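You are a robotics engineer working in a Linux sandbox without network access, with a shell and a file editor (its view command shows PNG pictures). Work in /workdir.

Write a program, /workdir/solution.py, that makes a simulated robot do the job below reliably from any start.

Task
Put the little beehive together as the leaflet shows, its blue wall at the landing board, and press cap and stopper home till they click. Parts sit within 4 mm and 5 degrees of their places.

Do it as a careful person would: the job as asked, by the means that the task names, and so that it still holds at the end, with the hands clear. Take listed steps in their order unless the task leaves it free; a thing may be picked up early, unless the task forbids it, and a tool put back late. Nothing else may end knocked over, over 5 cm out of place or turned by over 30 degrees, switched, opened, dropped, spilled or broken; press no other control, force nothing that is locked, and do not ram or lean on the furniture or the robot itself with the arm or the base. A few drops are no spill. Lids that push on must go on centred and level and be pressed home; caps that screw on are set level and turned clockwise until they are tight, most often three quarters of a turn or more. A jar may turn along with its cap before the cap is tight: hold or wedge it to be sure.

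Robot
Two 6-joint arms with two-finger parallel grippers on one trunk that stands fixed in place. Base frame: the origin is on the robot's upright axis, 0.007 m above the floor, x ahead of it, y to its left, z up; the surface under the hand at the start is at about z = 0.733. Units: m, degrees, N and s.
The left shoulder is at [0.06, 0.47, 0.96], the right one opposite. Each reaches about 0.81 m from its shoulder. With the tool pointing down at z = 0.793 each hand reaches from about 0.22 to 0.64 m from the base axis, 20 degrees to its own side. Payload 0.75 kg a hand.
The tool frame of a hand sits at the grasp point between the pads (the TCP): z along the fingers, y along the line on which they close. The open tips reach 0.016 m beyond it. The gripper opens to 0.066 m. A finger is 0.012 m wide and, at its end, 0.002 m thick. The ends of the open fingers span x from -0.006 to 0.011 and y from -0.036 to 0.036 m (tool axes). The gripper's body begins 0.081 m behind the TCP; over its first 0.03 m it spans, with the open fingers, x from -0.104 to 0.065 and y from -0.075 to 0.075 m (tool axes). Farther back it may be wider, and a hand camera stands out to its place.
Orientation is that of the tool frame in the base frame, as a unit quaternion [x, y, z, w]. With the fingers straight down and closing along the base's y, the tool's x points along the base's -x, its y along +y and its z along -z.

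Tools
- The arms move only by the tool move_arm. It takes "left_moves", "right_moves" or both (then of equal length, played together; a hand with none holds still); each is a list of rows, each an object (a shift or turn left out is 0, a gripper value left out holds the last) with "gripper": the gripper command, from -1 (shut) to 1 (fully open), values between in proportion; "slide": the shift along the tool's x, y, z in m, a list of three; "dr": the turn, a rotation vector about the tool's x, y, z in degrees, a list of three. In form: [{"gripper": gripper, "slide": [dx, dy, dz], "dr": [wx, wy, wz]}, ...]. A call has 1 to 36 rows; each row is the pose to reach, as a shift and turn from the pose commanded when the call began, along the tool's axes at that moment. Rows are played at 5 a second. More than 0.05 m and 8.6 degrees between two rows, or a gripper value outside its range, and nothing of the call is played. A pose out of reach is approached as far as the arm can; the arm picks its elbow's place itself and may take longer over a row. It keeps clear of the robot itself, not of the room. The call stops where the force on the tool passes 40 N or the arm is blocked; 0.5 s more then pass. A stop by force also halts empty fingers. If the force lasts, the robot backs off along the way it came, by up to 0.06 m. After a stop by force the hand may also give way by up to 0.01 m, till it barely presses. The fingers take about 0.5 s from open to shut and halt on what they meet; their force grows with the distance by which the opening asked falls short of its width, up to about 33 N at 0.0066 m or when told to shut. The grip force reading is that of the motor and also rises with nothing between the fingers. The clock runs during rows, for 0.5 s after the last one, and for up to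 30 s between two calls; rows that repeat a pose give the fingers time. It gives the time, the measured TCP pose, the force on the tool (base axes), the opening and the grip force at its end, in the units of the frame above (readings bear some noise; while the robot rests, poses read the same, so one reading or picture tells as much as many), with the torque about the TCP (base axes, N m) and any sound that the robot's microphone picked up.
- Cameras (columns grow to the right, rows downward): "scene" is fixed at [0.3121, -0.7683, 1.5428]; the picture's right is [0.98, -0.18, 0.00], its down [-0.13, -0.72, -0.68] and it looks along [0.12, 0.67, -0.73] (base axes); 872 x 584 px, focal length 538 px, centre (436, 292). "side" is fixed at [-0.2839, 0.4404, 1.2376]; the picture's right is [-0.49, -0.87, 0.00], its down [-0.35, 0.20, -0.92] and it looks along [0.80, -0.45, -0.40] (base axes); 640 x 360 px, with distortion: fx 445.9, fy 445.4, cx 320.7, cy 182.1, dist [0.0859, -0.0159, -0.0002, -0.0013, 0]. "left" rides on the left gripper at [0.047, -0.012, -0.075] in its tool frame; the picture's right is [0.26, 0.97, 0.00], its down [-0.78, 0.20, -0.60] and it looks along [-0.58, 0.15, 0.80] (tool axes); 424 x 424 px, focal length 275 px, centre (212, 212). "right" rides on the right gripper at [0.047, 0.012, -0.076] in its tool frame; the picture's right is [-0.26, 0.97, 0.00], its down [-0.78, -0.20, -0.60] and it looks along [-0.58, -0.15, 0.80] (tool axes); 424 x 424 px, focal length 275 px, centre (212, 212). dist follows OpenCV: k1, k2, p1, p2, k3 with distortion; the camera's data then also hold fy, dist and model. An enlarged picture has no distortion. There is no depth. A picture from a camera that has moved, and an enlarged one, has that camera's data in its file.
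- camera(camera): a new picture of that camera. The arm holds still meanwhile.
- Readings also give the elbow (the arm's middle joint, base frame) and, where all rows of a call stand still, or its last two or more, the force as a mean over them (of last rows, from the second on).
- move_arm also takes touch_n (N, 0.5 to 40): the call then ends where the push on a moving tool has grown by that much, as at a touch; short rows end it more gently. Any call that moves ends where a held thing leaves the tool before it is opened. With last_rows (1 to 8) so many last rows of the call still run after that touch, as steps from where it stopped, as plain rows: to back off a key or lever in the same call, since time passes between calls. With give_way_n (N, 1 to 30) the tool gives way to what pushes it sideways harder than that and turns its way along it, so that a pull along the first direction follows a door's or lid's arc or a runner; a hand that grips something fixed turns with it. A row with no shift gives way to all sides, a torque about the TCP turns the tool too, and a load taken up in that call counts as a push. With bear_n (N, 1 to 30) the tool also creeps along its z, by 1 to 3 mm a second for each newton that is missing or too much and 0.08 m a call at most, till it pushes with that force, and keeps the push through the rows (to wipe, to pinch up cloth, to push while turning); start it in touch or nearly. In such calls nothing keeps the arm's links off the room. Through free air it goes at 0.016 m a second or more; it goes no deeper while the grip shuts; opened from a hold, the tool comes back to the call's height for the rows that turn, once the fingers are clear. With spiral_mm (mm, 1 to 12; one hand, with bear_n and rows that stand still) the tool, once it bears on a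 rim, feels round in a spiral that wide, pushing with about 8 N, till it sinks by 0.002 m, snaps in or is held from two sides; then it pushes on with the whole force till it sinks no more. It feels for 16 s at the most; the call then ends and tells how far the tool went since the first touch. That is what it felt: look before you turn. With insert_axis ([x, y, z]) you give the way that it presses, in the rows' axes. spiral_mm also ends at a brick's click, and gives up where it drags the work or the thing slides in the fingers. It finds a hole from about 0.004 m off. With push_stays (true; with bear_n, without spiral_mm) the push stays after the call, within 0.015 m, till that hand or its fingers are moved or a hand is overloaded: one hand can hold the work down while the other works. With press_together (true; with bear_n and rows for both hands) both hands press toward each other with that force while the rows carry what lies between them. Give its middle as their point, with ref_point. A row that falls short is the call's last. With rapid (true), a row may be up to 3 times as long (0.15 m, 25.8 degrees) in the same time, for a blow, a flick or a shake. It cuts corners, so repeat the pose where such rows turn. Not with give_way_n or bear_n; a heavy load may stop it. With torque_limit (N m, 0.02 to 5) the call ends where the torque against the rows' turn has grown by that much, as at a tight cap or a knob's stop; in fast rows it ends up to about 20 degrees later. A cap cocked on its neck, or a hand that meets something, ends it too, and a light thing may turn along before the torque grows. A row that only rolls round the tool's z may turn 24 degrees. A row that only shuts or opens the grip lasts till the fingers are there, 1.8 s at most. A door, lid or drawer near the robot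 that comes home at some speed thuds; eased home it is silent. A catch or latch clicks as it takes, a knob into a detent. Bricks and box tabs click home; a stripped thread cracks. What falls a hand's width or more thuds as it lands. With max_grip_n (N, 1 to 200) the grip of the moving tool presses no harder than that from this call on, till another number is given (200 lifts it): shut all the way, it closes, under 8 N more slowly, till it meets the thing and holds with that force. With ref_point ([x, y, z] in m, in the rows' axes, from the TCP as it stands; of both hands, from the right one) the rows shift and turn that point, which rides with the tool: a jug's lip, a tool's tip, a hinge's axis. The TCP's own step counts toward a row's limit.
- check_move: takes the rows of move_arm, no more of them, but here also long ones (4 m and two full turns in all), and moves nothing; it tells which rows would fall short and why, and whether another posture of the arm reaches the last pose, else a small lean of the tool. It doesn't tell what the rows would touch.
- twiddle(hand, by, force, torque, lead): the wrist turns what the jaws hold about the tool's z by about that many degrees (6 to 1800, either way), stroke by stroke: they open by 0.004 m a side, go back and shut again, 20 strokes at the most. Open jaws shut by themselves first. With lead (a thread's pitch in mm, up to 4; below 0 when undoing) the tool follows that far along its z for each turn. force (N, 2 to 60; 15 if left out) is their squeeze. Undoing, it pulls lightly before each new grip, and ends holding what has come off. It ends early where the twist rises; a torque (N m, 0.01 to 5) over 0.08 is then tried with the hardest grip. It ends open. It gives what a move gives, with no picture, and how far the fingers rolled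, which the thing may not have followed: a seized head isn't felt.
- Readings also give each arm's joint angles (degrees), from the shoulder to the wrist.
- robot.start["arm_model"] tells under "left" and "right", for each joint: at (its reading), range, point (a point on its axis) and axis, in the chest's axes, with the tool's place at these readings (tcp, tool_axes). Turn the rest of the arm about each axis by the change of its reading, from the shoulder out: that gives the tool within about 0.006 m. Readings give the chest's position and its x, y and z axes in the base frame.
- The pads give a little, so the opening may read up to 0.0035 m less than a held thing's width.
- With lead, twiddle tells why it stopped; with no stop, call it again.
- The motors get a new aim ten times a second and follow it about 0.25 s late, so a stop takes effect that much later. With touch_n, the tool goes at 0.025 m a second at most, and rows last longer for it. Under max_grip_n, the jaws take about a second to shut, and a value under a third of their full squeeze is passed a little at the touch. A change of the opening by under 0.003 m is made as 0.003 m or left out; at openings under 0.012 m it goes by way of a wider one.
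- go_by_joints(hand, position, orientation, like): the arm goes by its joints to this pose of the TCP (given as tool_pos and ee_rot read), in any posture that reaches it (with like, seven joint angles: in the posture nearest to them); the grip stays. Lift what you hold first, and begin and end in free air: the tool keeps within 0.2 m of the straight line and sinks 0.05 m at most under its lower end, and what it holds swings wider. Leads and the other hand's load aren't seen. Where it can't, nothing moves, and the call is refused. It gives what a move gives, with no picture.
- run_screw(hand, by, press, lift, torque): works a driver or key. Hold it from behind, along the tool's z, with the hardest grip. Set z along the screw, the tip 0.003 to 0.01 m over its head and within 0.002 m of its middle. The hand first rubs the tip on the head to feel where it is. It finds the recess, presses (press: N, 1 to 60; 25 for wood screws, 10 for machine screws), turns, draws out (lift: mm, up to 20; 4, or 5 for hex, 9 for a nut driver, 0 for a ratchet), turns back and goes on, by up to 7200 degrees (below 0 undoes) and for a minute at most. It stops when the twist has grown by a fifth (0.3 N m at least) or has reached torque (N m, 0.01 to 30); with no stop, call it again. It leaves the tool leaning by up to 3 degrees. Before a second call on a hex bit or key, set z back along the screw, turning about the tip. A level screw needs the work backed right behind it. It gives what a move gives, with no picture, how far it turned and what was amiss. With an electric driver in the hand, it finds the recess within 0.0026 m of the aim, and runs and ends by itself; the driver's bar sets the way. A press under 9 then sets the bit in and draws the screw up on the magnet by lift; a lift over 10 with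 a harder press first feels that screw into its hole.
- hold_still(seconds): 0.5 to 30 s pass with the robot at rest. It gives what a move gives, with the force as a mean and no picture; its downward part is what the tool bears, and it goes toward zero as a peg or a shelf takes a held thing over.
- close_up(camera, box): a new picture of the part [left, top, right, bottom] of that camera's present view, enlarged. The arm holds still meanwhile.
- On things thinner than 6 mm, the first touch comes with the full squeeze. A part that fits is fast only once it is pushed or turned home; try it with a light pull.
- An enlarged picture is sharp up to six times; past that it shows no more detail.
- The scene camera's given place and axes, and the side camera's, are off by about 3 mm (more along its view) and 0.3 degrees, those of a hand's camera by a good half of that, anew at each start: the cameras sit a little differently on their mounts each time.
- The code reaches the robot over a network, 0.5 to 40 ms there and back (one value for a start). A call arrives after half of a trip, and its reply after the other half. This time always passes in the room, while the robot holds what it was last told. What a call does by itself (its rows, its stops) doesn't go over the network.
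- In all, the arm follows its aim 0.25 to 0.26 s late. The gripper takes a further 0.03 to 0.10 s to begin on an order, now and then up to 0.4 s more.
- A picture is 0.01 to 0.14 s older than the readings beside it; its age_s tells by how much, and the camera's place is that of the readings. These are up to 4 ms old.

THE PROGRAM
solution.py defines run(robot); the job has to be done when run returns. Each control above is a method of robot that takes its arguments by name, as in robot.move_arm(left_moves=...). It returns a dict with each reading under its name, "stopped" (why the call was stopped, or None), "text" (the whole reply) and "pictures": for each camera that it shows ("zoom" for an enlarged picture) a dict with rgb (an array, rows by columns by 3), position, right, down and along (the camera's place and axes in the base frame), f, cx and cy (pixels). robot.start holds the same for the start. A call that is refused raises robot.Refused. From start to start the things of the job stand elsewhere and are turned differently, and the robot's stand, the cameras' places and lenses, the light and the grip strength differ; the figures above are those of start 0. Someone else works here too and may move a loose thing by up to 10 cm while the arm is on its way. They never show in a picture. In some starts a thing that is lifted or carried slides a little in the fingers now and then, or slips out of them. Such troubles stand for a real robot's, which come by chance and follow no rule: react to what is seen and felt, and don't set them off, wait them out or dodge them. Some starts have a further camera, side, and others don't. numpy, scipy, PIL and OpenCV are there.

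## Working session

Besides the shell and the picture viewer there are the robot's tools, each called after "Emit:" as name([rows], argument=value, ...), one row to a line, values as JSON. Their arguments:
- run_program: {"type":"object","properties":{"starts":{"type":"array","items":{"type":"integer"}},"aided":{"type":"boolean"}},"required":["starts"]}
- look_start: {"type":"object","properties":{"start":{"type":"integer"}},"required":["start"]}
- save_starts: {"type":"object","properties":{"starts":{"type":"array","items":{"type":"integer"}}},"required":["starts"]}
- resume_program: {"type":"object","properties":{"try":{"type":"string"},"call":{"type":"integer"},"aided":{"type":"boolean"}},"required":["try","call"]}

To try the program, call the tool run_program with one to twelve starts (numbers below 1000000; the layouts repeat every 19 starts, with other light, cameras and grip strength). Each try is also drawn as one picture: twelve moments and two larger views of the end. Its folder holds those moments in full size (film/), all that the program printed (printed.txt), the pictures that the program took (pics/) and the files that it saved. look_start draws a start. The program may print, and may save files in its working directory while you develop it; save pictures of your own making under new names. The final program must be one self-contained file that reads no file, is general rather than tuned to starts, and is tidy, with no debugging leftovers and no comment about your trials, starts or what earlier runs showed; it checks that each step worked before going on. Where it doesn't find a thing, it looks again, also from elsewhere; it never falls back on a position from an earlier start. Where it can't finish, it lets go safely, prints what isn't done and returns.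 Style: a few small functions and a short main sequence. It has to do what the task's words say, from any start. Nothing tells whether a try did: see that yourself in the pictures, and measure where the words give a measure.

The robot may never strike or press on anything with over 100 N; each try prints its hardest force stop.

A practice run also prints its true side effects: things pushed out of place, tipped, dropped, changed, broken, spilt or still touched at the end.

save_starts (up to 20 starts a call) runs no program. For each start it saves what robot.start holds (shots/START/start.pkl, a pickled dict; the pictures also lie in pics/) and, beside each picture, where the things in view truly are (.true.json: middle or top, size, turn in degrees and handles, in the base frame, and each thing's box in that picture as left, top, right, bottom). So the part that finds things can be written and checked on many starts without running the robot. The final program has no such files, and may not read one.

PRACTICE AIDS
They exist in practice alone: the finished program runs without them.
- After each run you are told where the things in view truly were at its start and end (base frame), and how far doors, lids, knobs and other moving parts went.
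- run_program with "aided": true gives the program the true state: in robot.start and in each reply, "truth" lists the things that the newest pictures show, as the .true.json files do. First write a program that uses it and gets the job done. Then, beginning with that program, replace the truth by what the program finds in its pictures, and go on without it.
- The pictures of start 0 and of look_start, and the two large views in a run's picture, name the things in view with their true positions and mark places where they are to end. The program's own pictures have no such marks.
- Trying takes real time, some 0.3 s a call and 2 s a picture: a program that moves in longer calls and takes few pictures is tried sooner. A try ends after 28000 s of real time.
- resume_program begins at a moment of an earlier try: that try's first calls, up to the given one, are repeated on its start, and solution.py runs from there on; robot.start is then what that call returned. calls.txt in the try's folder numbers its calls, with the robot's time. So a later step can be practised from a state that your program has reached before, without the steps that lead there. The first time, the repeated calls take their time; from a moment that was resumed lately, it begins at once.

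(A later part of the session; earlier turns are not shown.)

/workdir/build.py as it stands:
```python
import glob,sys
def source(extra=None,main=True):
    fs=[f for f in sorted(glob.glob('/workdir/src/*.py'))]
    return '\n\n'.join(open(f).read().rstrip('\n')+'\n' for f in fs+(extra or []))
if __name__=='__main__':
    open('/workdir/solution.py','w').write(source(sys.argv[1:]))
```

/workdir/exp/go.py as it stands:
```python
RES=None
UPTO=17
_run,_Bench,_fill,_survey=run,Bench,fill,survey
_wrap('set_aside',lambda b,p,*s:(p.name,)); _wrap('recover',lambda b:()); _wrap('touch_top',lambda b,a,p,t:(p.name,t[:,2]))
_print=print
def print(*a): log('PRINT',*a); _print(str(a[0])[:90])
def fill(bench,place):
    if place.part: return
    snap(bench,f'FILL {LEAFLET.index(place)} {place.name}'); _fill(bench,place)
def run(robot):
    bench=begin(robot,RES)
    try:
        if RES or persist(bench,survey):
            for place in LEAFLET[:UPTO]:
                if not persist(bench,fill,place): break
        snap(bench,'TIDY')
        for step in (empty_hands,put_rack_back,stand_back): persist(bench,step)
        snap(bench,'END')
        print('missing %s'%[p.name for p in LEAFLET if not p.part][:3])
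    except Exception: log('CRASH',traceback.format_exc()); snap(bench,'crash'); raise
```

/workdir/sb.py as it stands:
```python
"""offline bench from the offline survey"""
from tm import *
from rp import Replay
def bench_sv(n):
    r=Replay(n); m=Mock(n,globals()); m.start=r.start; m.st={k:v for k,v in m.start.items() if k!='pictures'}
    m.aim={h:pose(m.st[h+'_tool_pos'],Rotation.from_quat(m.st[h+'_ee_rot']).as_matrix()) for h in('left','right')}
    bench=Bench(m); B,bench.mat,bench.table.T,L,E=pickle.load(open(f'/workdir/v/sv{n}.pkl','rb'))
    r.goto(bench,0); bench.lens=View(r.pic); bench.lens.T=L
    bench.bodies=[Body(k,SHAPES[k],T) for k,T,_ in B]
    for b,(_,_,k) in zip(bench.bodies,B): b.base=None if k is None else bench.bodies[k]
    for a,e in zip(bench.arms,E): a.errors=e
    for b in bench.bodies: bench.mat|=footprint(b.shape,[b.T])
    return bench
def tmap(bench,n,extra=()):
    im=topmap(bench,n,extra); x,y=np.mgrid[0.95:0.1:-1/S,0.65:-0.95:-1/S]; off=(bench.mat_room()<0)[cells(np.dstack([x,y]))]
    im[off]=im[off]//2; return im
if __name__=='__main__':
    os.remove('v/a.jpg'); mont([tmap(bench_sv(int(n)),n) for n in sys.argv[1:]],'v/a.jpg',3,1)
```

```bash
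cd /workdir && cat src/e_arm.py src/h_finding.py; cat mock2.py t5.py par lq
```

```text
# ---------------------------------------------------------------- one arm

class Friction:
    """A joint rests anywhere in a band about its command; this keeps track of the bands' middles and half widths."""

    HALF = np.array([0.1, 0.8, 0.3, 0.2, 0.2, 0.2]) * DEG
    DRIFT = np.array([[0.08, 0.3, 0.25, 0.15, 0.2, 0.1], [0.01, 0.12, 0.04, 0.02, 0.02, 0.02]]).T * DEG

    def __init__(self):
        self.bands = np.c_[np.zeros(6), self.HALF]
        self.covariance = np.eye(2) * np.c_[np.full(6, DEG), self.HALF / 2][:, None] ** 2

    def lag(self, sense):
        """How far the joints trail their commands, when they turn forward (1), back (-1) or are to rest (0)."""
        return self.bands[:, 0] - sense * self.bands[:, 1]

    def learn(self, sense, lag, went):
        self.covariance += np.eye(2) * self.DRIFT[:, None] ** 2 * (0.02 + np.abs(went[:5]).max() / (30 * DEG))
        stuck = sense * went < 0.06 * DEG
        miss = lag - self.lag(sense) - stuck * sense * self.HALF / 8
        for j in np.nonzero(sense)[0]:
            row = np.array([1, -sense[j]])
            gain = self.covariance[j] @ row / (row @ self.covariance[j] @ row + (0.08 * DEG) ** 2)
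            self.bands[j] += gain * miss[j]
            self.covariance[j] -= np.outer(gain, row @ self.covariance[j]) * (not stuck[j])
        self.bands[:, 1] = np.clip(self.bands[:, 1], 0, 2.5 * self.HALF)


class Arm:
    """Moves one hand to true poses, allowing for joint friction and for the errors of the readings."""

    LOCAL = np.r_[[0.6 * MM] * 3, [0.2 * DEG] * 3] ** 2
    PRIOR = np.r_[np.array([0.5, 0.8, 0.8, 1.5, 1.5, 1.2, 0.4, 0.4, 0.4, 0.4, 0.7, 0.3, 0.3, 0.3, 0.15, 0.15]) * DEG,
                  [8 * MM] * 3, [0.6 * MM] * 3] ** 2

    def __init__(self, robot, side):
        start = robot.start
        self.robot, self.side = robot, side
        self.origin = start["chest position"] + np.array(start["arm_model"][side]["point"][1]) @ start["chest axes"]
        self.errors, self.covariance = np.zeros(28), np.diag(np.r_[self.LOCAL, self.PRIOR])
        self.friction = Friction()
        self.held, self.hold = None, None  # the part in the hand, and the tool's pose in that part's frame
        self.clicked = False
        self.note(start)
        self.aim = self.read
        view = View(start["pictures"][side])
        fit([view], [Body("fingers", OPEN_FINGERS, self.read)], [Play([view], spread(2, 0.2))], limits=(18, 9, 4), spacing=3)
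        self.view, self.mount = view, inv(self.read) @ view.T

    @property
    def shoulder(self):
        return self.origin + self.errors[22:25]

    @property
    def lens(self):
        self.view.T = self.T @ self.mount
        return self.view

    def note(self, reply):
        self.read = pose(reply[self.side + "_tool_pos"], Rotation.from_quat(reply[self.side + "_ee_rot"]).as_matrix())
        self.q = backward(self.origin, self.read)
        self.gap = reply[self.side + "_finger_gap"] / MM
        self.force = np.array(reply[self.side + "_wrist_force"])
        self.T, self.moved = nudged(self.read, self.effects(self.q) @ self.errors), True
        if self.held:
            self.held.T = self.T @ inv(self.hold)

    def effects(self, q):
        """How each kind of error moves the tool: a local one, joint zeros and gains, base and tool."""
        T, J = forward(self.shoulder, q)[0], jacobian(self.shoulder, q)
        lean = np.vstack([np.cross(np.eye(3), T[:3, 3] - self.shoulder).T, np.eye(3)])
        tool = np.kron(np.eye(2), T[:3, :3])
        return np.hstack([np.eye(6), J, J * (q - [0, 0.5, 1.2, 0, 1.2, 0]), lean[:, :2], tool[:, 3:5],
                          np.eye(6)[:, :3], tool[:, :3]])

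    def play(self, riders):
        """The play of the hand's pose, for the views and bodies that ride on it."""
        self.covariance[:6, :6] += np.diag(self.LOCAL) / 2
        A = self.effects(self.q)
        return Play(riders, np.linalg.cholesky(A @ self.covariance @ A.T), self.T[:3, 3])

    def learn(self, play):
        """Takes in where the pictures have put that play."""
        A, before = self.effects(self.q), play.basis @ play.basis.T
        gain = self.covariance @ A.T @ inv(before)
        self.errors += gain @ (offset(self.read, nudged(self.T, play.basis @ play.amount)) - A @ self.errors)
        self.covariance -= gain @ (before - play.doubt) @ gain.T
        self.T, self.moved = nudged(self.read, A @ self.errors), False

    def joints_for(self, T):
        """The joint readings at which the hand truly has this pose."""
        q = backward(self.shoulder, T)
        for _ in range(2):
            q = backward(self.origin, nudged(T, -self.effects(q) @ self.errors))
        return q

    def send(self, aims, gap=None):
        """Plays commanded poses and sets the finger gap near their end."""
        for done in range(0, len(aims), 36):
            chunk = np.array(aims[done:done + 36])
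            rows = [{"slide": D[:3, 3].tolist(), "dr": (rotvec(D[:3, :3]) / DEG).tolist()} for D in inv(self.aim) @ chunk]
            if gap is not None and done + 36 >= len(aims):
                rows[-3:][0]["gripper"] = float(np.clip(gap / 33 - 1, -1, 1))
            reply = self.robot.move_arm(**{self.side + "_moves": rows})
            self.note(reply)
            self.aim = self.read if reply["stopped"] else chunk[-1]
            self.clicked |= "snap" in reply["text"] or "click" in reply["text"]
            if reply["stopped"]:
                raise Trouble(reply["stopped"])

    def follow(self, postures, gap=None, free=True):
        """Goes through joint postures, each joint led by the lag that its friction causes."""
        before, mark, sense, aims = self.q, self.q, np.zeros(6), [self.aim]
        for q in postures:
            moves = np.abs(q - mark) > 0.01 * DEG
            sense, mark = np.where(moves, np.sign(q - mark), sense), np.where(moves, q, mark)
            ordered = np.clip(q - self.friction.lag(sense), LIMITS[0] + DEG, LIMITS[1])
            aims += line(aims[-1], forward(self.origin, ordered)[0], 48, 8.3)
        if apart(*aims[-2:])[0] < 2:  # the motors pass over so small a step unless the hand rolls as well
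            aims.insert(-1, aims[-1] @ turn("z", -0.55 * (sense[5] or 1)))
        self.send(aims[1:], gap)
        keep = np.exp(-np.abs(self.q - before).max() / (40 * DEG))
        self.errors[:6] *= keep
        self.covariance[:6] *= keep
        self.covariance[:, :6] *= keep
        self.covariance[:6, :6] += np.diag(self.LOCAL) * (1 - keep ** 2)
        if free:
            self.friction.learn(sense, self.q - ordered, self.q - before)

    def glide(self, T, step=15, gap=None, free=True):
        """Moves in a straight line, by so many millimetres a row."""
        self.follow([self.joints_for(P) for P in line(self.T, T, step, 5)], gap, free)

    def settle(self, T, points, slack, tries=12, free=True):
        """Creeps up on a pose till these points of the tool frame lie within the slack (mm, base axes)."""
        slack, goal = np.broadcast_to(slack, 3) * MM, apply(T, points)
        for attempt in range(tries + 1):
            now = apply(self.T, points)
            miss = (goal - now) / slack
            if np.linalg.norm(miss, axis=1).max() < 1 + 0.08 * attempt or attempt == tries:
                break
            J = jacobian(self.shoulder, self.q)
            rows = np.vstack([(J[:3] + np.cross(J[3:].T, p - self.T[:3, 3]).T) / slack[:, None] for p in now])
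            rows = np.vstack([rows / np.sqrt(len(now)), J[3:] / (0.6 * DEG)])
            want = np.r_[miss.ravel() / np.sqrt(len(now)), offset(self.T, T)[3:] / (0.6 * DEG)]
            self.follow([self.q + self.fewest_joints(rows, want)], free=free)
        return np.linalg.norm(miss, axis=1).max()

    def fewest_joints(self, rows, want):
        """The joint step that best meets rows @ step = want, given that each joint that moves scatters."""
        best, scatter = (np.inf, None), (rows ** 2).sum(0) * (0.05 * DEG) ** 2
        for used in map(np.array, list(itertools.product((False, True), repeat=6))[1:]):
            A, step = rows[:, used], np.zeros(6)
            step[used] = np.linalg.solve(A.T @ A + np.eye(used.sum()) / (6 * DEG) ** 2, A.T @ want)
            cost = ((rows @ step - want) ** 2).sum() + scatter[used].sum()
            best = min(best, (cost, step), key=first)
        return best[1]

    def grip(self, gap):
        self.send([self.aim] * 2, gap)

    def bodies(self):
        """The arm as solids that hide things from the cameras."""
        _, elbow, wrist = forward(self.shoulder, self.q)
        waist = about("z", self.q[0])
        return [*(Body("finger", FINGERS[s], self.T @ shift(y=s * self.gap / 2)) for s in (-1, 1)),
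                Body("palm", PALM, self.T),
                Body("forearm", LINK, pose(elbow, waist @ about("y", self.q[1] + self.q[2]))),
                Body("upper arm", LINK, pose(self.shoulder, waist @ about("y", self.q[1] + CRANK)))]

    def balls(self, postures=None, gap=None):
        """Balls that cover the arm and its load."""
        hand = hand_balls(self.gap if gap is None else gap)
        if self.held:
            hand = np.vstack([hand, placed(inv(self.hold), self.held.shape.balls)])
        return arm_balls(self.shoulder, backward(self.shoulder, self.T[None]) if postures is None else postures, hand)
# ---------------------------------------------------------------- finding things

LIKELY, CERTAIN = 0.13, 0.24  # how well edges and colours must agree with a thing


def lying(shape):
    """The attitudes in which a shape can rest on a table, each with its middle over the origin."""
    hull, found = Solid(shape.corners / MM, "mat"), []
    for *normal, distance in hull.planes:
        T = pose((0, 0, -distance), Rotation.align_vectors([-UP], [normal])[0].as_matrix())
        T = pose(-apply(T, shape.middle) * [1, 1, 0]) @ T
        corners = apply(T, hull.corners)
        foot = cv2.convexHull(np.float32(corners[corners[:, 2] < 0.05 * MM, :2] / MM))
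        steadiness = cv2.pointPolygonTest(foot, (0, 0), True) * MM / apply(T, shape.middle)[2]
        found.append((steadiness, T))
    kept = []
    for steadiness, T in sorted(found, key=lambda item: -item[0]):
        if steadiness > 0.03 and all(T[2, :3] @ other[2, :3] < 0.6 for other in kept):
            kept.append(T)
    return kept


def merged(bodies):
    """One shape for a group of bodies, in the frame of the first."""
    return Shape([Solid(apply(inv(bodies[0].T) @ body.T, solid.corners) / MM, solid.paint)
                  for body in bodies for solid in body.shape.solids])


def unexplained(view, pixels, known):
    """The paints at a grid of pixels, and which of them show a known body or lie beyond the picture."""
    paints = view.paints(pixels)
    _, owner, paint, _ = trace(view, pixels.reshape(-1, 2), known)
    fits = paints.reshape(len(paint), -1)[np.arange(len(paint)), paint] > 0.2
    return paints, (fits & (owner >= 0)).reshape(pixels.shape[:2]) | ~view.shows(pixels)


def guesses(view, shape, attitudes, level, known, count=5):
    """Poses on the table at which the colours in a view suit the shape, with their scores."""
    height = level + np.mean([apply(T, shape.middle)[2] for T in attitudes])
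    pitch = min(shape.radius / 4, 12 * MM)
    ground = np.moveaxis(np.mgrid[0.15:1.0:pitch, -0.95:0.95:pitch, height:height + 1:2][..., 0], 0, -1)
    pixels, depth = view.project(ground)
    paints, taken = unexplained(view, pixels, known)
    paints[taken] = 0
    sizes = np.zeros(len(PAINTS))
    for solid, (_, half) in zip(shape.solids, shape.blocks):
        sizes[PAINTS.index(solid.paint)] += np.sort(half)[1:].prod()
    blur = lambda image, k: cv2.GaussianBlur(image, (0, 0), k * shape.radius / pitch)
    presence = np.exp(np.log(blur(paints, 0.4) + 0.01) @ sizes / sizes.sum()) * np.minimum(blur(paints[..., 0], 1), 0.25)
    found = []
    for _ in range(count):
        cell = np.unravel_index(presence.argmax(), presence.shape)
        if presence[cell] < 0.005:
            break
        presence[np.linalg.norm(ground - ground[cell], axis=2) < shape.radius * 0.9] = 0
        lattice = pixels[cell] + np.mgrid[-24:25, -24:25].T * view.f * shape.radius / depth[cell] / 13
        patch, taken = unexplained(view, lattice, known)
        patch[..., 0] = 0.6 * patch[..., 0] + 0.4 * (1 - patch[..., sizes.argmax()])
        patch[taken] = [0.7] + [0.25] * (len(PAINTS) - 1)
        for attitude, yaw in itertools.product(attitudes, range(0, 360, 15 if shape.radius > 0.03 else 90)):
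            T = pose((*ground[cell][:2], level)) @ turn("z", yaw) @ attitude
            _, owner, paint, _ = trace(view, lattice[9:-9, 9:-9].reshape(-1, 2), [Body("guess", shape, T)])
            inside, paint = np.float32(owner == 0).reshape(31, 31), paint.reshape(31, 31)
            ring = cv2.dilate(inside, np.ones((5, 5))) - inside
            weight = inside / (inside.sum() + 1) * 0.6 + ring / (ring.sum() + 1) * 0.4
            scores = sum(cv2.matchTemplate(patch[..., k], weight * (paint == k), cv2.TM_CCORR) for k in np.unique(paint))
            ray = view.rays(lattice[15:, 15:][np.unravel_index(scores.argmax(), scores.shape)])
            spot = view.T[:3, 3] + ray * (height - view.T[2, 3]) / ray[2]
            found.append((scores.max(), pose(spot - ground[cell]) @ T))
    return found


def agreement(view, bodies, others):
    """How well the colours agree where the bodies should show, and the share of them that shows."""
    corners = view.project(np.vstack([body.corners for body in bodies]))[0]
    lattice = corners.min(0) + np.mgrid[0:1:32j, 0:1:32j].T * np.ptp(corners, axis=0)
    pixels = lattice.reshape(-1, 2)
    depth, owner, paint, _ = trace(view, pixels, bodies)
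    shown = (owner >= 0) & (owner < len(bodies)) & view.shows(pixels) & (depth < trace(view, pixels, others)[0] + 2 * MM)
    fits = view.paints(lattice).reshape(len(pixels), -1)[shown, paint[shown]]
    return np.minimum(fits * 3, 1).sum() / (shown.sum() + 3), min(shown.mean() / 0.55, 1)


def attitudes_of(name, fallen):
    """How a thing may stand, lie or lean when it is laid out, or when it may have fallen."""
    shape = SHAPES[name]
    if "slide" in name:
        return [*lying(shape)[:4 if fallen else 2], shift(z=19) @ turn("x", 53) @ pose(-shape.middle)]
    return lying(shape) if fallen and name not in STANDS else [pose(-shape.middle * [1, 1, 0])]


def free_slots(bench, name):
    """The empty seats in racks, holder and hive that a part of this kind may be in, each with what it belongs to."""
    slots = [(rack, seat) for rack, stock in (*STOCK.items(), *SLOTS.items()) for kind, seat in stock if kind == name]
    slots += [("floor", seat) for place in LEAFLET if place.name == name and place.base for seat in place.seats[:1]]
    return [(base, seat) for rack, seat in slots for base in bench.named(rack)
            if all(apart(other.T, base.T @ seat)[0] > 15 for other in bench.named(name))]


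class Search:
    """The search for a group of bodies, with the wide and the enlarged pictures that it has used so far."""

    def __init__(self, bench, group, fallen):
        self.bench, self.group, self.body, self.shape = bench, group, group[0], merged(group)
        self.attitudes, self.last = attitudes_of(self.body.name, fallen), [self.body.T] * fallen
        self.merit, self.views, self.zooms = 0.0, [], []

    def pictures_of(self, trial, owner):
        """The enlarged pictures, from different outlooks, that show the bodies best."""
        middle, view = apply(trial[0].T, self.shape.middle), self.views[-1]
        near = {wide: zoom for spot, wide, zoom in self.zooms if np.linalg.norm(spot - middle) < 0.5 * self.shape.radius}
        worth = lambda picture: np.prod(agreement(picture, trial, self.bench.bodies))
        if view not in near and worth(view) > 0.08:
            near[view] = self.bench.shoot(owner, around(middle, 0.85 * self.shape.radius / MM))
            self.zooms.append((middle, view, near[view]))
        return sorted(near.values(), key=worth)[-3:]

    def trial(self, T, owner):
        """Fits the bodies from a guessed pose; gives how well they then agree, their pose and how much of them was seen."""
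        trial, known = [Body(body.name, body.shape, T @ inv(self.body.T) @ body.T) for body in self.group], self.bench.bodies
        tilt = 0 if T[2, 2] > 0.999 and "slide" not in self.body.name else 4
        play = Play(trial, spread((7, 7, 3 if tilt or len(self.views) == 1 else 1), (tilt, tilt, 6)), apply(T, self.shape.middle))
        if T is not self.body.T:
            fit(self.views[-1:], trial, [play], known, (12, 9), 3)
        zooms = self.pictures_of(trial, owner)
        if not zooms:
            return 0.0, T, 0.0
        lenses = [Play([zoom], spread(1.5, 0)) for zoom in zooms]
        support = fit(zooms, trial, [play, *lenses], known, (24, 10, 5)).values()
        (colour, shown), overall = [np.transpose([agreement(view, trial, known) for view in views]) + 1e-6
                                    for views in (zooms, self.views)]
        for lens in lenses:
            lens.set(np.zeros(3))
        merit = sum(share * n for share, n in support) / (sum(n for _, n in support) + 5) * np.tanh(2 * shown.sum())
        merit *= np.average(colour, weights=shown) ** 2 * min(np.average(overall[0], weights=overall[1]) / 0.6, 1) ** 2
        sunk = trial[0].corners[:, 2].min() - apply(T, self.body.shape.corners)[:, 2].min()
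        return merit * np.exp(-(sunk / (10 * MM)) ** 4), trial[0].T, shown.sum()

    def go_on(self, owner, view):
        """Puts the bodies where they agree best with this view and the earlier ones; tells whether that is certain."""
        bench, body = self.bench, self.body
        self.views.append(view)
        ranked = guesses(view, self.shape, self.attitudes, bench.table.T[2, 3], bench.bodies)
        ranked = sorted((guess for guess in ranked if bench.on_table(apply(guess[1], self.shape.middle))), key=first)[::-1]
        starts = [body.T] * int(self.merit > 0) + self.last
        for score, T in ranked:
            new = not any(np.less(apart(T, other), (25, 20)).all() for other in starts)
            if new and len(starts) < 8 and score > max(0.42, ranked[0][0] - 0.15):
                starts.append(T)
        found = [(0.0, body.T, 0.0, None), *((*self.trial(T, owner), None) for T in starts)]
        if starts and body.name == "floor":
            found.append((*self.trial(max(found, key=first)[1] @ turn("z", 180), owner), None))
        for base, seat in free_slots(bench, body.name):
            merit, T, seen = self.trial(base.T @ seat, owner)
            found.append((1.6 * merit * (apart(T, base.T @ seat)[0] < 8), T, seen, base))
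        self.merit, T, seen, body.base = max(found, key=first)
        move(self.group, T)
        return self.merit > CERTAIN and seen > 1.1


def level_table(bench):
    """Puts all that is known on one level table, and sets the fixed camera's lean by it."""
    grounds = [body for body in bench.bodies if not body.base]
    level = np.median([body.corners[:, 2].min() for body in grounds])
    for ground in grounds:
        ray = ground.middle - bench.lens.T[:3, 3]
        move(bench.group(ground), pose(ray * (level - ground.corners[:, 2].min()) / ray[2]) @ ground.T)
    views = [bench.shoot(bench, apply(ground.T, merged(bench.group(ground)).corners)) for ground in grounds]
    plays = [Play(bench.group(ground), spread((3, 3, 0), (0, 0, 0.5))) for ground in grounds]
    plays += [Play(bench.bodies, spread((0, 0, 3), 0)), Play([bench.lens, *views], spread(0, (0.25, 0.25, 0)))]
    fit(views, bench.bodies, plays, limits=(8, 8, 5))
    bench.table.T = pose(grounds[0].corners.min(0) * UP)


def outlooks(bench):
    """The hands' cameras in turn, from several places high over the table."""
    for arm in [arm for arm in bench.arms[::-1] if not arm.held]:
        inward = -np.sign(arm.shoulder[1])
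        for waist, pitch, elbow, bend, roll in ((30, -5, 90, 95, 0), (50, 15, 65, 115, 35), (10, 22, 55, 105, -80)):
            travel(bench, arm, forward(arm.shoulder, np.array([inward * waist, pitch, elbow, 0, bend, inward * roll]) * DEG)[0])
            yield arm
        park(bench, arm)


def look_for(bench, owner, searches):
    """Looks with one camera for the things that are lost or in doubt."""
    view = bench.glance(owner)
    bench.chart(view)
    for search in list(searches):
        bench.bodies = [body for body in bench.bodies if body not in search.group]
        if search.go_on(owner, view):
            searches.remove(search)
        if search.merit > LIKELY:
            bench.bodies += search.group


def outlooks_on(bench, points):
    """The hands' cameras in turn, each time from a place where it looks down on the next of these points."""
    for point in points:
        choices = []
        for arm in [arm for arm in bench.arms if not arm.held]:
            q = bench.random.uniform((-90, -30, 35, -60, 20, -150), (90, 65, 140, 60, 120, 150), (20000, 6)) * DEG
            lenses = forward(arm.shoulder, q)[0] @ arm.mount
            ray, seen = point - lenses[:, :3, 3], unit((inv(lenses) @ np.r_[point, 1])[:, :3])
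            cost = 2 * np.linalg.norm(seen - unit(np.array([0, -0.35, 1])), axis=1) + 3 * np.linalg.norm(ray + 0.28 * UP, axis=1)
            few = np.argsort(cost)[:40]
            choices += [(cost[k], arm, q[k]) for k in few[clearance(bench, arm, q[few]) > 45 * MM][:1]]
        for _, arm, q in sorted(choices, key=first)[:1]:
            travel(bench, arm, forward(arm.shoulder, q)[0])
            yield arm
            park(bench, arm)


def find_lost(bench):
    """Searches for the things that are lost, first about where they were last, from as many places as it takes."""
    searches = [Search(bench, group, fallen=True) for group in bench.lost]
    spots = [group[0].middle * [1, 1, 0] + bench.table.T[:3, 3] + bench.random.normal(size=3) * [stray, stray, 0]
             for stray in (0, 0.1, 0.15) for group in bench.lost]
    owners = itertools.chain([bench], outlooks_on(bench, spots), outlooks(bench))
    while searches and (owner := next(owners, None)):
        look_for(bench, owner, searches)
    bench.lost = [group for group in bench.lost if group[0] not in bench.bodies]


def take_stock(bench):
    """Checks that things are where they are thought to be, large ones first, and searches for those that are not."""
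    for arm in bench.arms:
        park(bench, arm)
    things = sorted(bench.resting(*(place.part for place in LEAFLET)), key=lambda body: -body.shape.radius)
    support = bench.look(things[0], around([body.middle for body in things], 50)) if things else {}
    for body in things:
        if body in bench.bodies and support[body][0] < 0.2 and astray(bench.look(body, scale=4)[body]):
            bench.lose(body)
            if body.shape.radius > 0.1:
                look_for(bench, bench, [Search(bench, bench.lost[-1], fallen=True)])
    find_lost(bench)


def survey(bench):
    """Finds everything on the table."""
    bench.bodies, bench.lost = [], []
    for name in ("floor", "roof", "crown board", "wall rack", "frame rack", "holder", "feeder",
                 "yellow slide", "green slide", "cage", "stopper", "cap"):
        ground = Body(name, SHAPES[name], shift(x=450))
        bench.lost.append([ground, *(Body(kind, SHAPES[kind], ground.T @ seat, ground) for kind, seat in STOCK.get(name, ()))])
    searches = [Search(bench, group, fallen=False) for group in bench.lost]
    for arm in bench.arms:
        park(bench, arm)
    look_for(bench, bench, searches)
    if bench.bodies:
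        level_table(bench)
    for arm in outlooks(bench):
        look_for(bench, arm, searches)
    bench.lost = [group for group in bench.lost if group[0] not in bench.bodies]
    for body in bench.bodies:
        bench.mat |= footprint(body.shape, [body.T])
"""mock run from an offline survey: python3 mock2.py N"""
import sys,os,pickle,numpy as np
import sb
from mock import Mock
n=int(sys.argv[1]); src=sb.bench_sv(n)
G={'__name__':'sol'}; exec(compile(open('solution.py').read(),'solution.py','exec'),G)
r=src.robot; d=f'/tmp/mock{n}'; os.makedirs(d,exist_ok=True); os.chdir(d); os.system('rm -f *')
G['fit']=lambda v,b,*a,**k:{x:(0.5,200) for x in b}
def survey(bench):
    bench.bodies=[G['Body'](b.name,G['SHAPES'][b.name],b.T) for b in src.bodies]; bench.mat=src.mat; bench.table.T=src.table.T
    for b,s in zip(bench.bodies,src.bodies): b.base=s.base and bench.bodies[src.bodies.index(s.base)]
G['survey']=survey
_p=G['pinch']
def p(b,arm,part,k,lean=0): r.width[arm.side]=(G['grasps_of'](part.name).width[k]-0.7)/1e3; return _p(b,arm,part,k,lean)
G['pinch']=p
_b=G['bear_down']
def bd(arm,limit): _b(arm,limit); arm.clicked=limit>30
G['bear_down']=bd
G['run'](r)
"""offline drag planning with teleports"""
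from sb import *
import dev,re
G=dev.__dict__; O=[]
G['log']=lambda *a:O.append(' '.join(map(str,a[1:])))
def drag_(bench,ground,grip,poses):
    M=poses[-1]@inv(ground.T); O[-1]+=f' {grip[0].side} {grip[1].name} z{grasps_of(grip[1].name).at[grip[2]][2,3]*1e3:.0f} lean {grip[3]}'
    for b in bench.group(ground): b.T=M@b.T
def fetch_(bench,part,place):
    on=onward_costs(bench,part,place,0); c={a:pick_costs(bench,a,part)[0]+on[a] for a in bench.arms}; a=min(c,key=lambda a:c[a].min()); k=c[a].argmin(); g=grasps_of(part.name)
    O or O.append(''); O[-1]+=f' [{part.name[:4]} {c[a][k]:.0f}]'; part.T=place.poses()[place_costs(bench,a,part,place,g.T[k:k+1],g.width[k:k+1])[1][0]]
def loc_(b,p,P): O.append('draw %s %s'%(p.name,(P[0]-p.T)[:2,3]*1e3)); p.T=P[0]
_sa=set_aside
def sa_(b,p,*a):
    r=_sa(b,p,*a)
    if not r: O[-1]+=f' [{p.name} FAILS]'
    return r
G.update(set_aside=sa_,locate=loc_,touch_top=lambda *a:0,park=lambda *a:0,drag=drag_,fetch=fetch_,put_down=lambda *a:0)
np.set_printoptions(precision=0)
for n in map(int,sys.argv[1:]):
    bench=bench_sv(n); fl=bench.named('floor')[0]; O.clear(); t=time.time(); o=[]
    for place in LEAFLET: place.part=None
    for place in LEAFLET:
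        place.base=fl
        c=[b for b in bench.named(place.name) if b.base is not fl]
        if not c: continue
        part=max(c,key=lambda b:b.T[0,3])
        try: bring_hive(bench); bring_part(bench,part)
        except Trouble as e: O.append(str(e))
        if place is LEAFLET[0]: Image.fromarray(tmap(bench,n)).save(f'v/m{n:02d}.png')
        pk=min(pick_costs(bench,a,part)[0].min() for a in bench.arms)
        on=onward_costs(bench,part,place,0); pl=min(c.min() for c in on.values())
        if pk>4 or pl>4: o.append(f"{place.name[:5]} {pk:.0f}>{pl:.0f}")
        part.T=place.poses()[0]; part.base=fl; place.part=part
    put_rack_back(bench); rk=bench.named('wall rack')[0]; o.append('rack %.0f %.0f'%(np.linalg.norm(rk.middle-apply(rk.home,rk.shape.middle))*1e3,apart(rk.T,rk.home)[1]))
    print(n,'%.0fs'%(time.time()-t),'d %.2f'%min(np.linalg.norm((fl.T[:3,3]-a.shoulder)[:2]) for a in bench.arms),' | '.join(o),*['\n    '+re.sub(r"cost \S+ merit | from \S+|\['.*'\]|\[\]|\.(?=[ \]])",'',' '.join(x.split())) for x in O])
#!/bin/bash
# par script.py : all 19 layouts on two cpus
export OMP_NUM_THREADS=1 OPENBLAS_NUM_THREADS=1
python3 $1 0 1 2 3 4 5 6 7 8 9 > /tmp/a.txt 2>&1 & python3 $1 10 11 12 13 14 15 16 17 18 > /tmp/b.txt 2>&1; wait; cat /tmp/a.txt /tmp/b.txt
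#!/bin/bash
# lq RUN [from [to]]: short log
awk -v a=${2:-0} -v b=${3:-99999} '{n=substr($1,2)+0} n>=a&&n<=b' runs/$1/log.txt | sed 's/,\? \?"[a-z]* joints allow[^"]*"//' | grep -v "move_arm \[\]\|\] settle\|\] find\|\] glance\|SEIZE\|  down \| press \|\] look .* 0\.[2-9][0-9]/" | sed 's/ at \[.*//; s/  */ /g; s/ call [0-9]* clock.*//; s/ cpu.*//; s/\(\.[0-9]\)[0-9]\{3,\}/\1/g' | cut -c1-${W:-150}
```

```bash
cd /workdir && python3 build.py exp/devkit.py exp/go.py && (timeout 500 python3 mock2.py 5 > v/mock5.txt 2>&1 & timeout 500 python3 mock2.py 12 > v/mock12.txt 2>&1; wait; tail -n 8 v/mock5.txt v/mock12.txt)
```

```text
==> v/mock5.txt <==
missing []

==> v/mock12.txt <==
missing []
```

```bash
cd /workdir && sed -i 's/^UPTO=.*/UPTO=4/' exp/go.py && python3 build.py exp/devkit.py exp/go.py
```

```text
(no output)
```

Emit:
run_program(starts=[100,98], aided=true)

```text
start 100: the program ran to its end; ended at 661 s after 808 calls; force stops 0; side effects: none; picture: runs/030_start100/film.png
truly, at the start (base frame, m): hive floor middle [0.608, -0.164, 0.815], turned -77.0 degrees; blue front wall middle [0.667, 0.112, 0.806], turned -118.0 degrees; white back wall middle [0.711, 0.088, 0.806], turned -118.0 degrees; end wall middle [0.626, 0.133, 0.806], turned -118.0 degrees; end wall middle [0.589, 0.153, 0.806], turned -118.0 degrees; yellow entrance slide middle [0.421, -0.314, 0.756], turned -129.0 degrees; green vent slide middle [0.331, -0.127, 0.766], turned 62.0 degrees; comb frame middle [0.458, 0.269, 0.796], turned -102.0 degrees; comb frame middle [0.449, 0.225, 0.796], turned -102.0 degrees; comb frame middle [0.44, 0.182, 0.796], turned -102.0 degrees; comb frame middle [0.431, 0.139, 0.796], turned -102.0 degrees; black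 feeder middle [0.474, 0.354, 0.79], turned -136.0 degrees; sugar slab middle [0.412, 0.048, 0.792], turned -102.0 degrees; crown board middle [0.358, -0.556, 0.759], turned -94.0 degrees; queen cage middle [0.437, -0.175, 0.783], turned 110.0 degrees; hive roof middle [0.577, -0.522, 0.782], turned -110.0 degrees
truly, at the end (base frame, m): hive floor middle [0.476, -0.221, 0.815], turned -95.0 degrees; blue front wall middle [0.427, -0.216, 0.83], turned -95.0 degrees; white back wall middle [0.552, -0.228, 0.83], turned 85.0 degrees; end wall middle [0.479, -0.323, 0.83], turned 174.0 degrees; end wall middle [0.499, -0.121, 0.83], turned -5.0 degrees; yellow entrance slide middle [0.441, -0.405, 0.756], turned -99.0 degrees; green vent slide middle [0.331, -0.127, 0.766], turned 62.0 degrees; comb frame middle [0.458, 0.269, 0.796], turned -102.0 degrees; comb frame middle [0.449, 0.225, 0.796], turned -102.0 degrees; comb frame middle [0.44, 0.182, 0.796], turned -102.0 degrees; comb frame middle [0.431, 0.139, 0.796], turned -102.0 degrees; black feeder middle [0.474, 0.354, 0.79], turned -136.0 degrees; sugar slab middle [0.412, 0.048, 0.792], turned -102.0 degrees; crown board middle [0.358, -0.556, 0.759], turned -94.0 degrees; queen cage middle [0.345, -0.373, 0.783], turned 80.0 degrees; hive roof middle [0.584, -0.613, 0.782], turned -111.0 degrees
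the roof is not where it was
the fingers do not get round the wall rack
the fingers do not get round the wall rack
missing ['yellow slide', 'green slide', 'feeder']

start 98: the program ran to its end; ended at 643 s after 756 calls; force stops 0; side effects: none; picture: runs/030_start98/film.png
truly, at the start (base frame, m): hive floor middle [0.564, -0.085, 0.807], turned -106.0 degrees; blue front wall middle [0.655, 0.182, 0.798], turned -95.0 degrees; white back wall middle [0.705, 0.178, 0.798], turned -95.0 degrees; end wall middle [0.609, 0.186, 0.798], turned -95.0 degrees; end wall middle [0.568, 0.19, 0.798], turned -95.0 degrees; yellow entrance slide middle [0.406, -0.113, 0.743], turned 157.0 degrees; green vent slide middle [0.331, -0.03, 0.785], turned -98.0 degrees; comb frame middle [0.483, 0.328, 0.788], turned -104.0 degrees; comb frame middle [0.472, 0.285, 0.788], turned -104.0 degrees; comb frame middle [0.461, 0.243, 0.788], turned -104.0 degrees; comb frame middle [0.45, 0.2, 0.788], turned -104.0 degrees; black feeder middle [0.556, 0.422, 0.782], turned -48.0 degrees; sugar slab middle [0.427, 0.11, 0.784], turned -104.0 degrees; crown board middle [0.293, -0.352, 0.751], turned -103.0 degrees; queen cage middle [0.275, -0.206, 0.775], turned 87.0 degrees; hive roof middle [0.519, -0.394, 0.774], turned -131.0 degrees
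truly, at the end (base frame, m): hive floor middle [0.461, -0.349, 0.807], turned -75.0 degrees; blue front wall middle [0.413, -0.362, 0.822], turned -75.0 degrees; white back wall middle [0.534, -0.33, 0.822], turned 105.0 degrees; end wall middle [0.447, -0.248, 0.822], turned -165.0 degrees; end wall middle [0.501, -0.443, 0.822], turned -165.0 degrees; yellow entrance slide middle [0.386, -0.125, 0.743], turned 158.0 degrees; green vent slide middle [0.331, -0.03, 0.785], turned -98.0 degrees; comb frame middle [0.478, 0.324, 0.788], turned -112.0 degrees; comb frame middle [0.461, 0.283, 0.788], turned -112.0 degrees; comb frame middle [0.445, 0.242, 0.788], turned -112.0 degrees; comb frame middle [0.429, 0.201, 0.788], turned -112.0 degrees; black feeder middle [0.556, 0.422, 0.782], turned -48.0 degrees; sugar slab middle [0.394, 0.115, 0.784], turned -112.0 degrees; crown board middle [0.293, -0.352, 0.751], turned -103.0 degrees; queen cage middle [0.275, -0.206, 0.775], turned 87.0 degrees; hive roof middle [0.556, -0.613, 0.774], turned -176.0 degrees
the frame rack is not where it was
the fingers do not get round the wall rack
the fingers do not get round the wall rack
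missing ['yellow slide', 'green slide', 'feeder']
```

```bash
cd /workdir; ./lq 030_start100
```

```text
[85 84] SNAP FILL 0 white wall
[85 89] drag plan floor merit 20.7 from 227.8 [-124.6 -67.3 -28.3] 14 of 14 ['yellow slide', 'cage', 'cap']
[85 90] SET_ASIDE cage
[90 95] PINCH right cage lean 0
[119 116] SET_ASIDE yellow slide
[122 121] PINCH right yellow slide lean 0
[151 144] SET_ASIDE cap
[153 147] PINCH right cap lean 0
[160 153] look roof 0.01/420 moved [-0.3 -0.6 0. 0. 0. 0.1] 2 views all 0.30
[160 153] PRINT the roof is not where it was
[160 153] RECOVER
[168 165] look roof 0.01/739 moved [ 1.2 -1.3 0. 0. 0. -0.2] 2 views all 0.30
[177 183] SNAP FILL 0 white wall
[177 185] drag plan floor merit 15.1 from 230.0 [-118.6 -152.7 -20. ] 14 of 14 ['yellow slide', 'cap']
[177 185] SET_ASIDE yellow slide
[177 188] drag plan floor merit 21.1 from 230.0 [-120.9 -68.2 -23.7] 16 of 16 ['cap']
[177 188] SET_ASIDE cap
[179 193] PINCH right cap lean 0
[209 222] PINCH right floor lean 0
[222 235] pulled [11.6 2.8 -2.6] gap 27.9 lead 5.0 short 8j
[231 243] pulled [ 9.8 4.6 -5.6] gap 27.9 lead 7.1 short (5+4j)
[240 253] pulled [ 9.4 7.2 -4.7] gap 27.9 lead 4.1 short (2+2j)
[249 262] pulled [ 6.7 6.6 -4.9] gap 27.9 lead 1.5 short (4-5j)
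[258 271] pulled [ 8.4 6.3 -6.8] gap 27.9 lead 4.4 short (4-2j)
[275 284] DRAGGED [-11.2 7.7 0.5 0. 0. 4.8]
[275 292] drag plan wall rack merit 5.7 from 116.5 [ 4.2 101.8 -60.1] 13 of 13 []
[276 298] PINCH left end wall lean 18
[291 312] pulled [ 7.6 -11.9 4.9] gap 10.9 lead 5.0 short (11+19j)
[300 325] pulled [-15. 0.2 3.7] gap 10.3 lead 20.8 short (1+0j)
[309 336] pulled [-15.4 0.2 3.7] gap 10.3 lead 21.6 short (-4+1j)
[318 345] pulled [-18.9 -0.8 3. ] gap 10.3 lead 21.0 short (-3+5j)
[333 356] DRAGGED [ 1.2 -9.8 0.3 0. 0. -1.1]
[336 358] PINCH left white wall lean 0
[358 383] PINCH right white wall lean 0
[376 406] SET_IN right white wall
[393 422] mouth [-0.1 -0.1 97.2 0.1 -0.1 -0. ] -7.6 [0. 0.]
[407 436] SEATED white wall [ 0.7 -0.3 -0.6] [ 0. 0. -0.] False
[407 436] SNAP FILL 1 blue wall
[409 442] PINCH left blue wall lean 0
[430 462] PINCH right blue wall lean 0
[448 486] SET_IN right blue wall
[464 504] mouth [-0.3 0. 97.2 0.1 -0.1 -0.2] -7.5 [0. 0.]
[478 517] SEATED blue wall [-0.4 0.5 0.3] [-0. -0.1 -0. ] False
[478 517] SNAP FILL 2 end wall
[480 521] PINCH left end wall lean 0
[503 547] PINCH right end wall lean 0
[518 568] SET_IN right end wall
[537 585] mouth [-0.2 -0.4 99.9 0.1 -0.2 0. ] -4.8 [0. 0.]
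[556 602] SEATED end wall [ 0.3 -0.3 0.2] [-0.4 0.1 0.1] False
[556 602] SNAP FILL 3 end wall
[558 607] PINCH left end wall lean 0
[582 627] PINCH right end wall lean 0
[600 649] SET_IN right end wall
[620 667] mouth [-0.2 -0.1 95.9 -0.1 -0. -0.1] -9.0 [0. 0.]
[634 679] SEATED end wall [ 0.3 -0.2 -0.1] [ 0. 0.1 -0.1] False
[634 679] SNAP TIDY
[634 680] drag plan wall rack merit 0.0 from 47.4 [-19.8 -70.2 45.5] 6 of 10 []
[635 684] PINCH left wall rack lean 5
[650 695] pulled [19.4 -4.1 -4.5] gap 8.7 lead 5.0 short (-3-8j)
[659 703] pulled [18.1 -7.4 -6. ] gap 8.7 lead 12.4 short (4+6j)
[675 713] DRAGGED [ -2.9 -12.9 0.1 0. 0. -1.9]
[675 715] drag plan wall rack merit 0.0 from 43.1 [-14.9 -27.5 23.7] 3 of 5 []
[675 715] PINCH left wall rack lean -5
[688 727] PRINT the fingers do not get round the wall rack
[688 727] RECOVER
[696 737] drag plan wall rack merit 0.0 from 43.1 [-10.5 -22.7 19. ] 2 of 4 []
[696 737] PINCH left wall rack lean 10
[711 751] pulled [18.6 -5.6 -6.1] gap 10.3 lead 5.0 short (-3-7j)
[726 760] DRAGGED [ 0.8 2.6 -0.1 0. 0. -1.4]
[726 762] drag plan wall rack merit 0.0 from 41.8 [-10.6 -19.4 13.8] 2 of 3 []
[726 762] PINCH left wall rack lean -5
[740 771] PRINT the fingers do not get round the wall rack
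[740 771] RECOVER
[748 783] drag plan wall rack merit 0.0 from 41.8 [-10.3 -19.7 13.7] 2 of 3 []
[748 783] PINCH left wall rack lean 15
[762 796] pulled [16.5 -0.4 2.4] gap 11.1 lead 5.0 short (-7-15j)
[777 806] DRAGGED [-0.6 12.8 -0.1 0. 0. -3.8]
[777 808] drag plan wall rack merit 0.0 from 37.9 [ -8.9 -10.7 9.4] 2 of 2 []
[777 808] PINCH left wall rack lean 25
[791 823] pulled [15.5 0.3 0. ] gap 11.1 lead 5.0 short (-7-11j)
[798 827] look wall rack 0.17/582 moved [-0.2 0.9 0.7 0. 0. 0.1] 4 views all 0.32
[807 833] DRAGGED [ 2.8 7.7 0.4 0. 0. -4.7]
[808 836] SNAP END
[808 836] PRINT missing ['yellow slide', 'green slide', 'feeder']
```

```bash
cd /workdir && ./lq 030_start98
```

```text
[101 92] SNAP FILL 0 white wall
[101 97] drag plan floor merit 13.3 from 252.8 [ -83.2 -267.2 23.9] 20 of 20 ['roof']
[101 97] SET_ASIDE roof
[104 102] PINCH right roof lean 0
[133 126] PINCH right floor lean 0
[148 141] pulled [10.5 10.7 0.6] gap 27.9 lead 5.0 short (6-7j)
[157 151] pulled [9. 9.4 0.4] gap 27.9 lead 10.5 short (7-5j)
[166 161] pulled [8.1 8.1 0.4] gap 27.9 lead 12.9 short (7-2j)
[178 174] pulled [8.6 4.9 0.1] gap 27.9 lead 12.0 short (5-2j)
[187 185] pulled [ 8.2 5.8 -0.9] gap 27.9 lead 10.8 short (4-3j)
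[196 193] pulled [8.2 4.5 0.3] gap 27.9 lead 11.8 short (3-1j)
[213 209] DRAGGED [-19.8 10.5 -0.3 0. 0. 7.7]
[213 215] drag plan wall rack merit 6.6 from 84.9 [ -6.9 -74.7 45.6] 10 of 10 []
[214 221] PINCH left end wall lean 18
[228 235] pulled [-13.5 10.9 5.4] gap 10.5 lead 5.0 short (-3-8j)
[237 249] pulled [-10. 11.3 2.9] gap 10.5 lead 11.8 short (-4+1j)
[246 263] pulled [-11.9 14.2 2.1] gap 10.5 lead 11.2 short (-5+3j)
[263 277] DRAGGED [ 7.9 -5.9 -0.2 0. 0. -4.1]
[266 279] PINCH left white wall lean 0
[284 298] PINCH right white wall lean 0
[300 318] SET_IN right white wall
[319 337] mouth [ 1.2 -1.4 99.9 -0.2 0. -0.3] -4.7 [0. 0.]
[333 349] SEATED white wall [-0.2 0.6 -0.4] [0.1 0.2 0.1] False
[333 349] SNAP FILL 1 blue wall
[336 354] PINCH left blue wall lean 0
[353 375] PINCH right blue wall lean 0
[361 392] look frame rack 0.08/261 moved [-11.6 -2.4 -0.2 0. 0. -1.9] right [ 0.3 0.6 0.3 0. -0.1 0. ] 2 views all 0.16
[361 392] PRINT the frame rack is not where it was
[361 392] RECOVER
[386 435] look wall rack 0.04/348 moved [ 6.5 -1.3 0.3 0. 0. -0. ] 3 views all 0.21
[432 512] SNAP FILL 1 blue wall
[434 519] PINCH right blue wall lean 0
[450 541] SET_IN right blue wall
[472 562] mouth [ 0.5 0.2 97.2 -0. -0. 0. ] -7.8 [0. 0.]
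[486 576] SEATED blue wall [-0.3 -0.9 -0.1] [-0.3 0.4 0.1] False
[486 576] SNAP FILL 2 end wall
[488 583] PINCH right end wall lean -12
[511 612] PINCH left end wall lean 0
[528 637] PINCH right end wall lean 0
[543 663] SET_IN right end wall
[563 679] mouth [-0.4 -0.2 97.8 -0.2 -0.1 0.1] -7.1 [0. 0.]
[577 691] SEATED end wall [ 0.2 -0.5 0.1] [-0. 0. -0.] False
[577 691] SNAP FILL 3 end wall
[579 692] PINCH right end wall lean 0
[599 707] SET_IN right end wall
[620 726] mouth [ 0.6 0.2 102.5 0.1 -0.4 0.5] -2.1 [0. 0.]
[632 734] mouth [ 0.2 0.1 97.5 0.1 -0.1 0.2] -7.3 [-0.3 -0.1]
[646 746] SEATED end wall [-0.4 -0.5 0.1] [-0. 0. -0.1] False
[646 746] SNAP TIDY
[646 748] drag plan wall rack merit 0.0 from 59.0 [134.2 147.6 -34. ] 6 of 19 []
[647 753] PINCH left wall rack lean 0
[661 762] PRINT the fingers do not get round the wall rack
[661 762] RECOVER
[669 772] drag plan wall rack merit 0.0 from 59.0 [127.3 146.8 -51.3] 13 of 19 []
[669 772] PINCH left wall rack lean 0
[682 783] PRINT the fingers do not get round the wall rack
[682 783] RECOVER
[690 793] drag plan wall rack merit 42.4 from 59.1 [158.1 136. -34.1] 17 of 17 []
[690 793] PINCH left wall rack lean 5
[705 807] pulled [-12.6 8.5 5.8] gap 9.0 lead 5.0 short (17+15j)
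[713 815] pulled [-16.8 4.9 6.2] gap 9.0 lead 22.2 short (20+26j)
[721 824] pulled [-9.8 -0.3 3.9] gap 9.0 lead 25.0 short (16+7j)
[730 833] pulled [-16.2 3.9 5. ] gap 8.7 lead 25.0 short (6-2j)
[737 840] pulled [-10. 3.8 -5.5] gap 9.2 lead 25.0 short (-16-26j)
[742 843] look wall rack 0.08/487 moved [-0.9 -1.1 -0.1 0. 0. 0.3] 4 views all 0.19
[744 844] look wall rack 0.08/400 moved [-1.1 -1.4 -0.1 0. 0. 0.1] 2 views all 0.12
[746 846] look wall rack 0.09/394 moved [-0.8 -2.4 0.2 0. 0. 0.4] 2 views all 0.13
[752 849] look wall rack 0.10/565 moved [ 4.8 6. -0.1 0. 0. 0.6] 4 views all 0.24
[755 851] look wall rack 0.10/522 moved [0.6 1.3 0.1 0. 0. 0.4] 3 views all 0.14
[755 851] DRAGGED [ 5.9 -19.9 0.4 0. 0. -23.7]
[756 857] SNAP END
[756 857] PRINT missing ['yellow slide', 'green slide', 'feeder']
```

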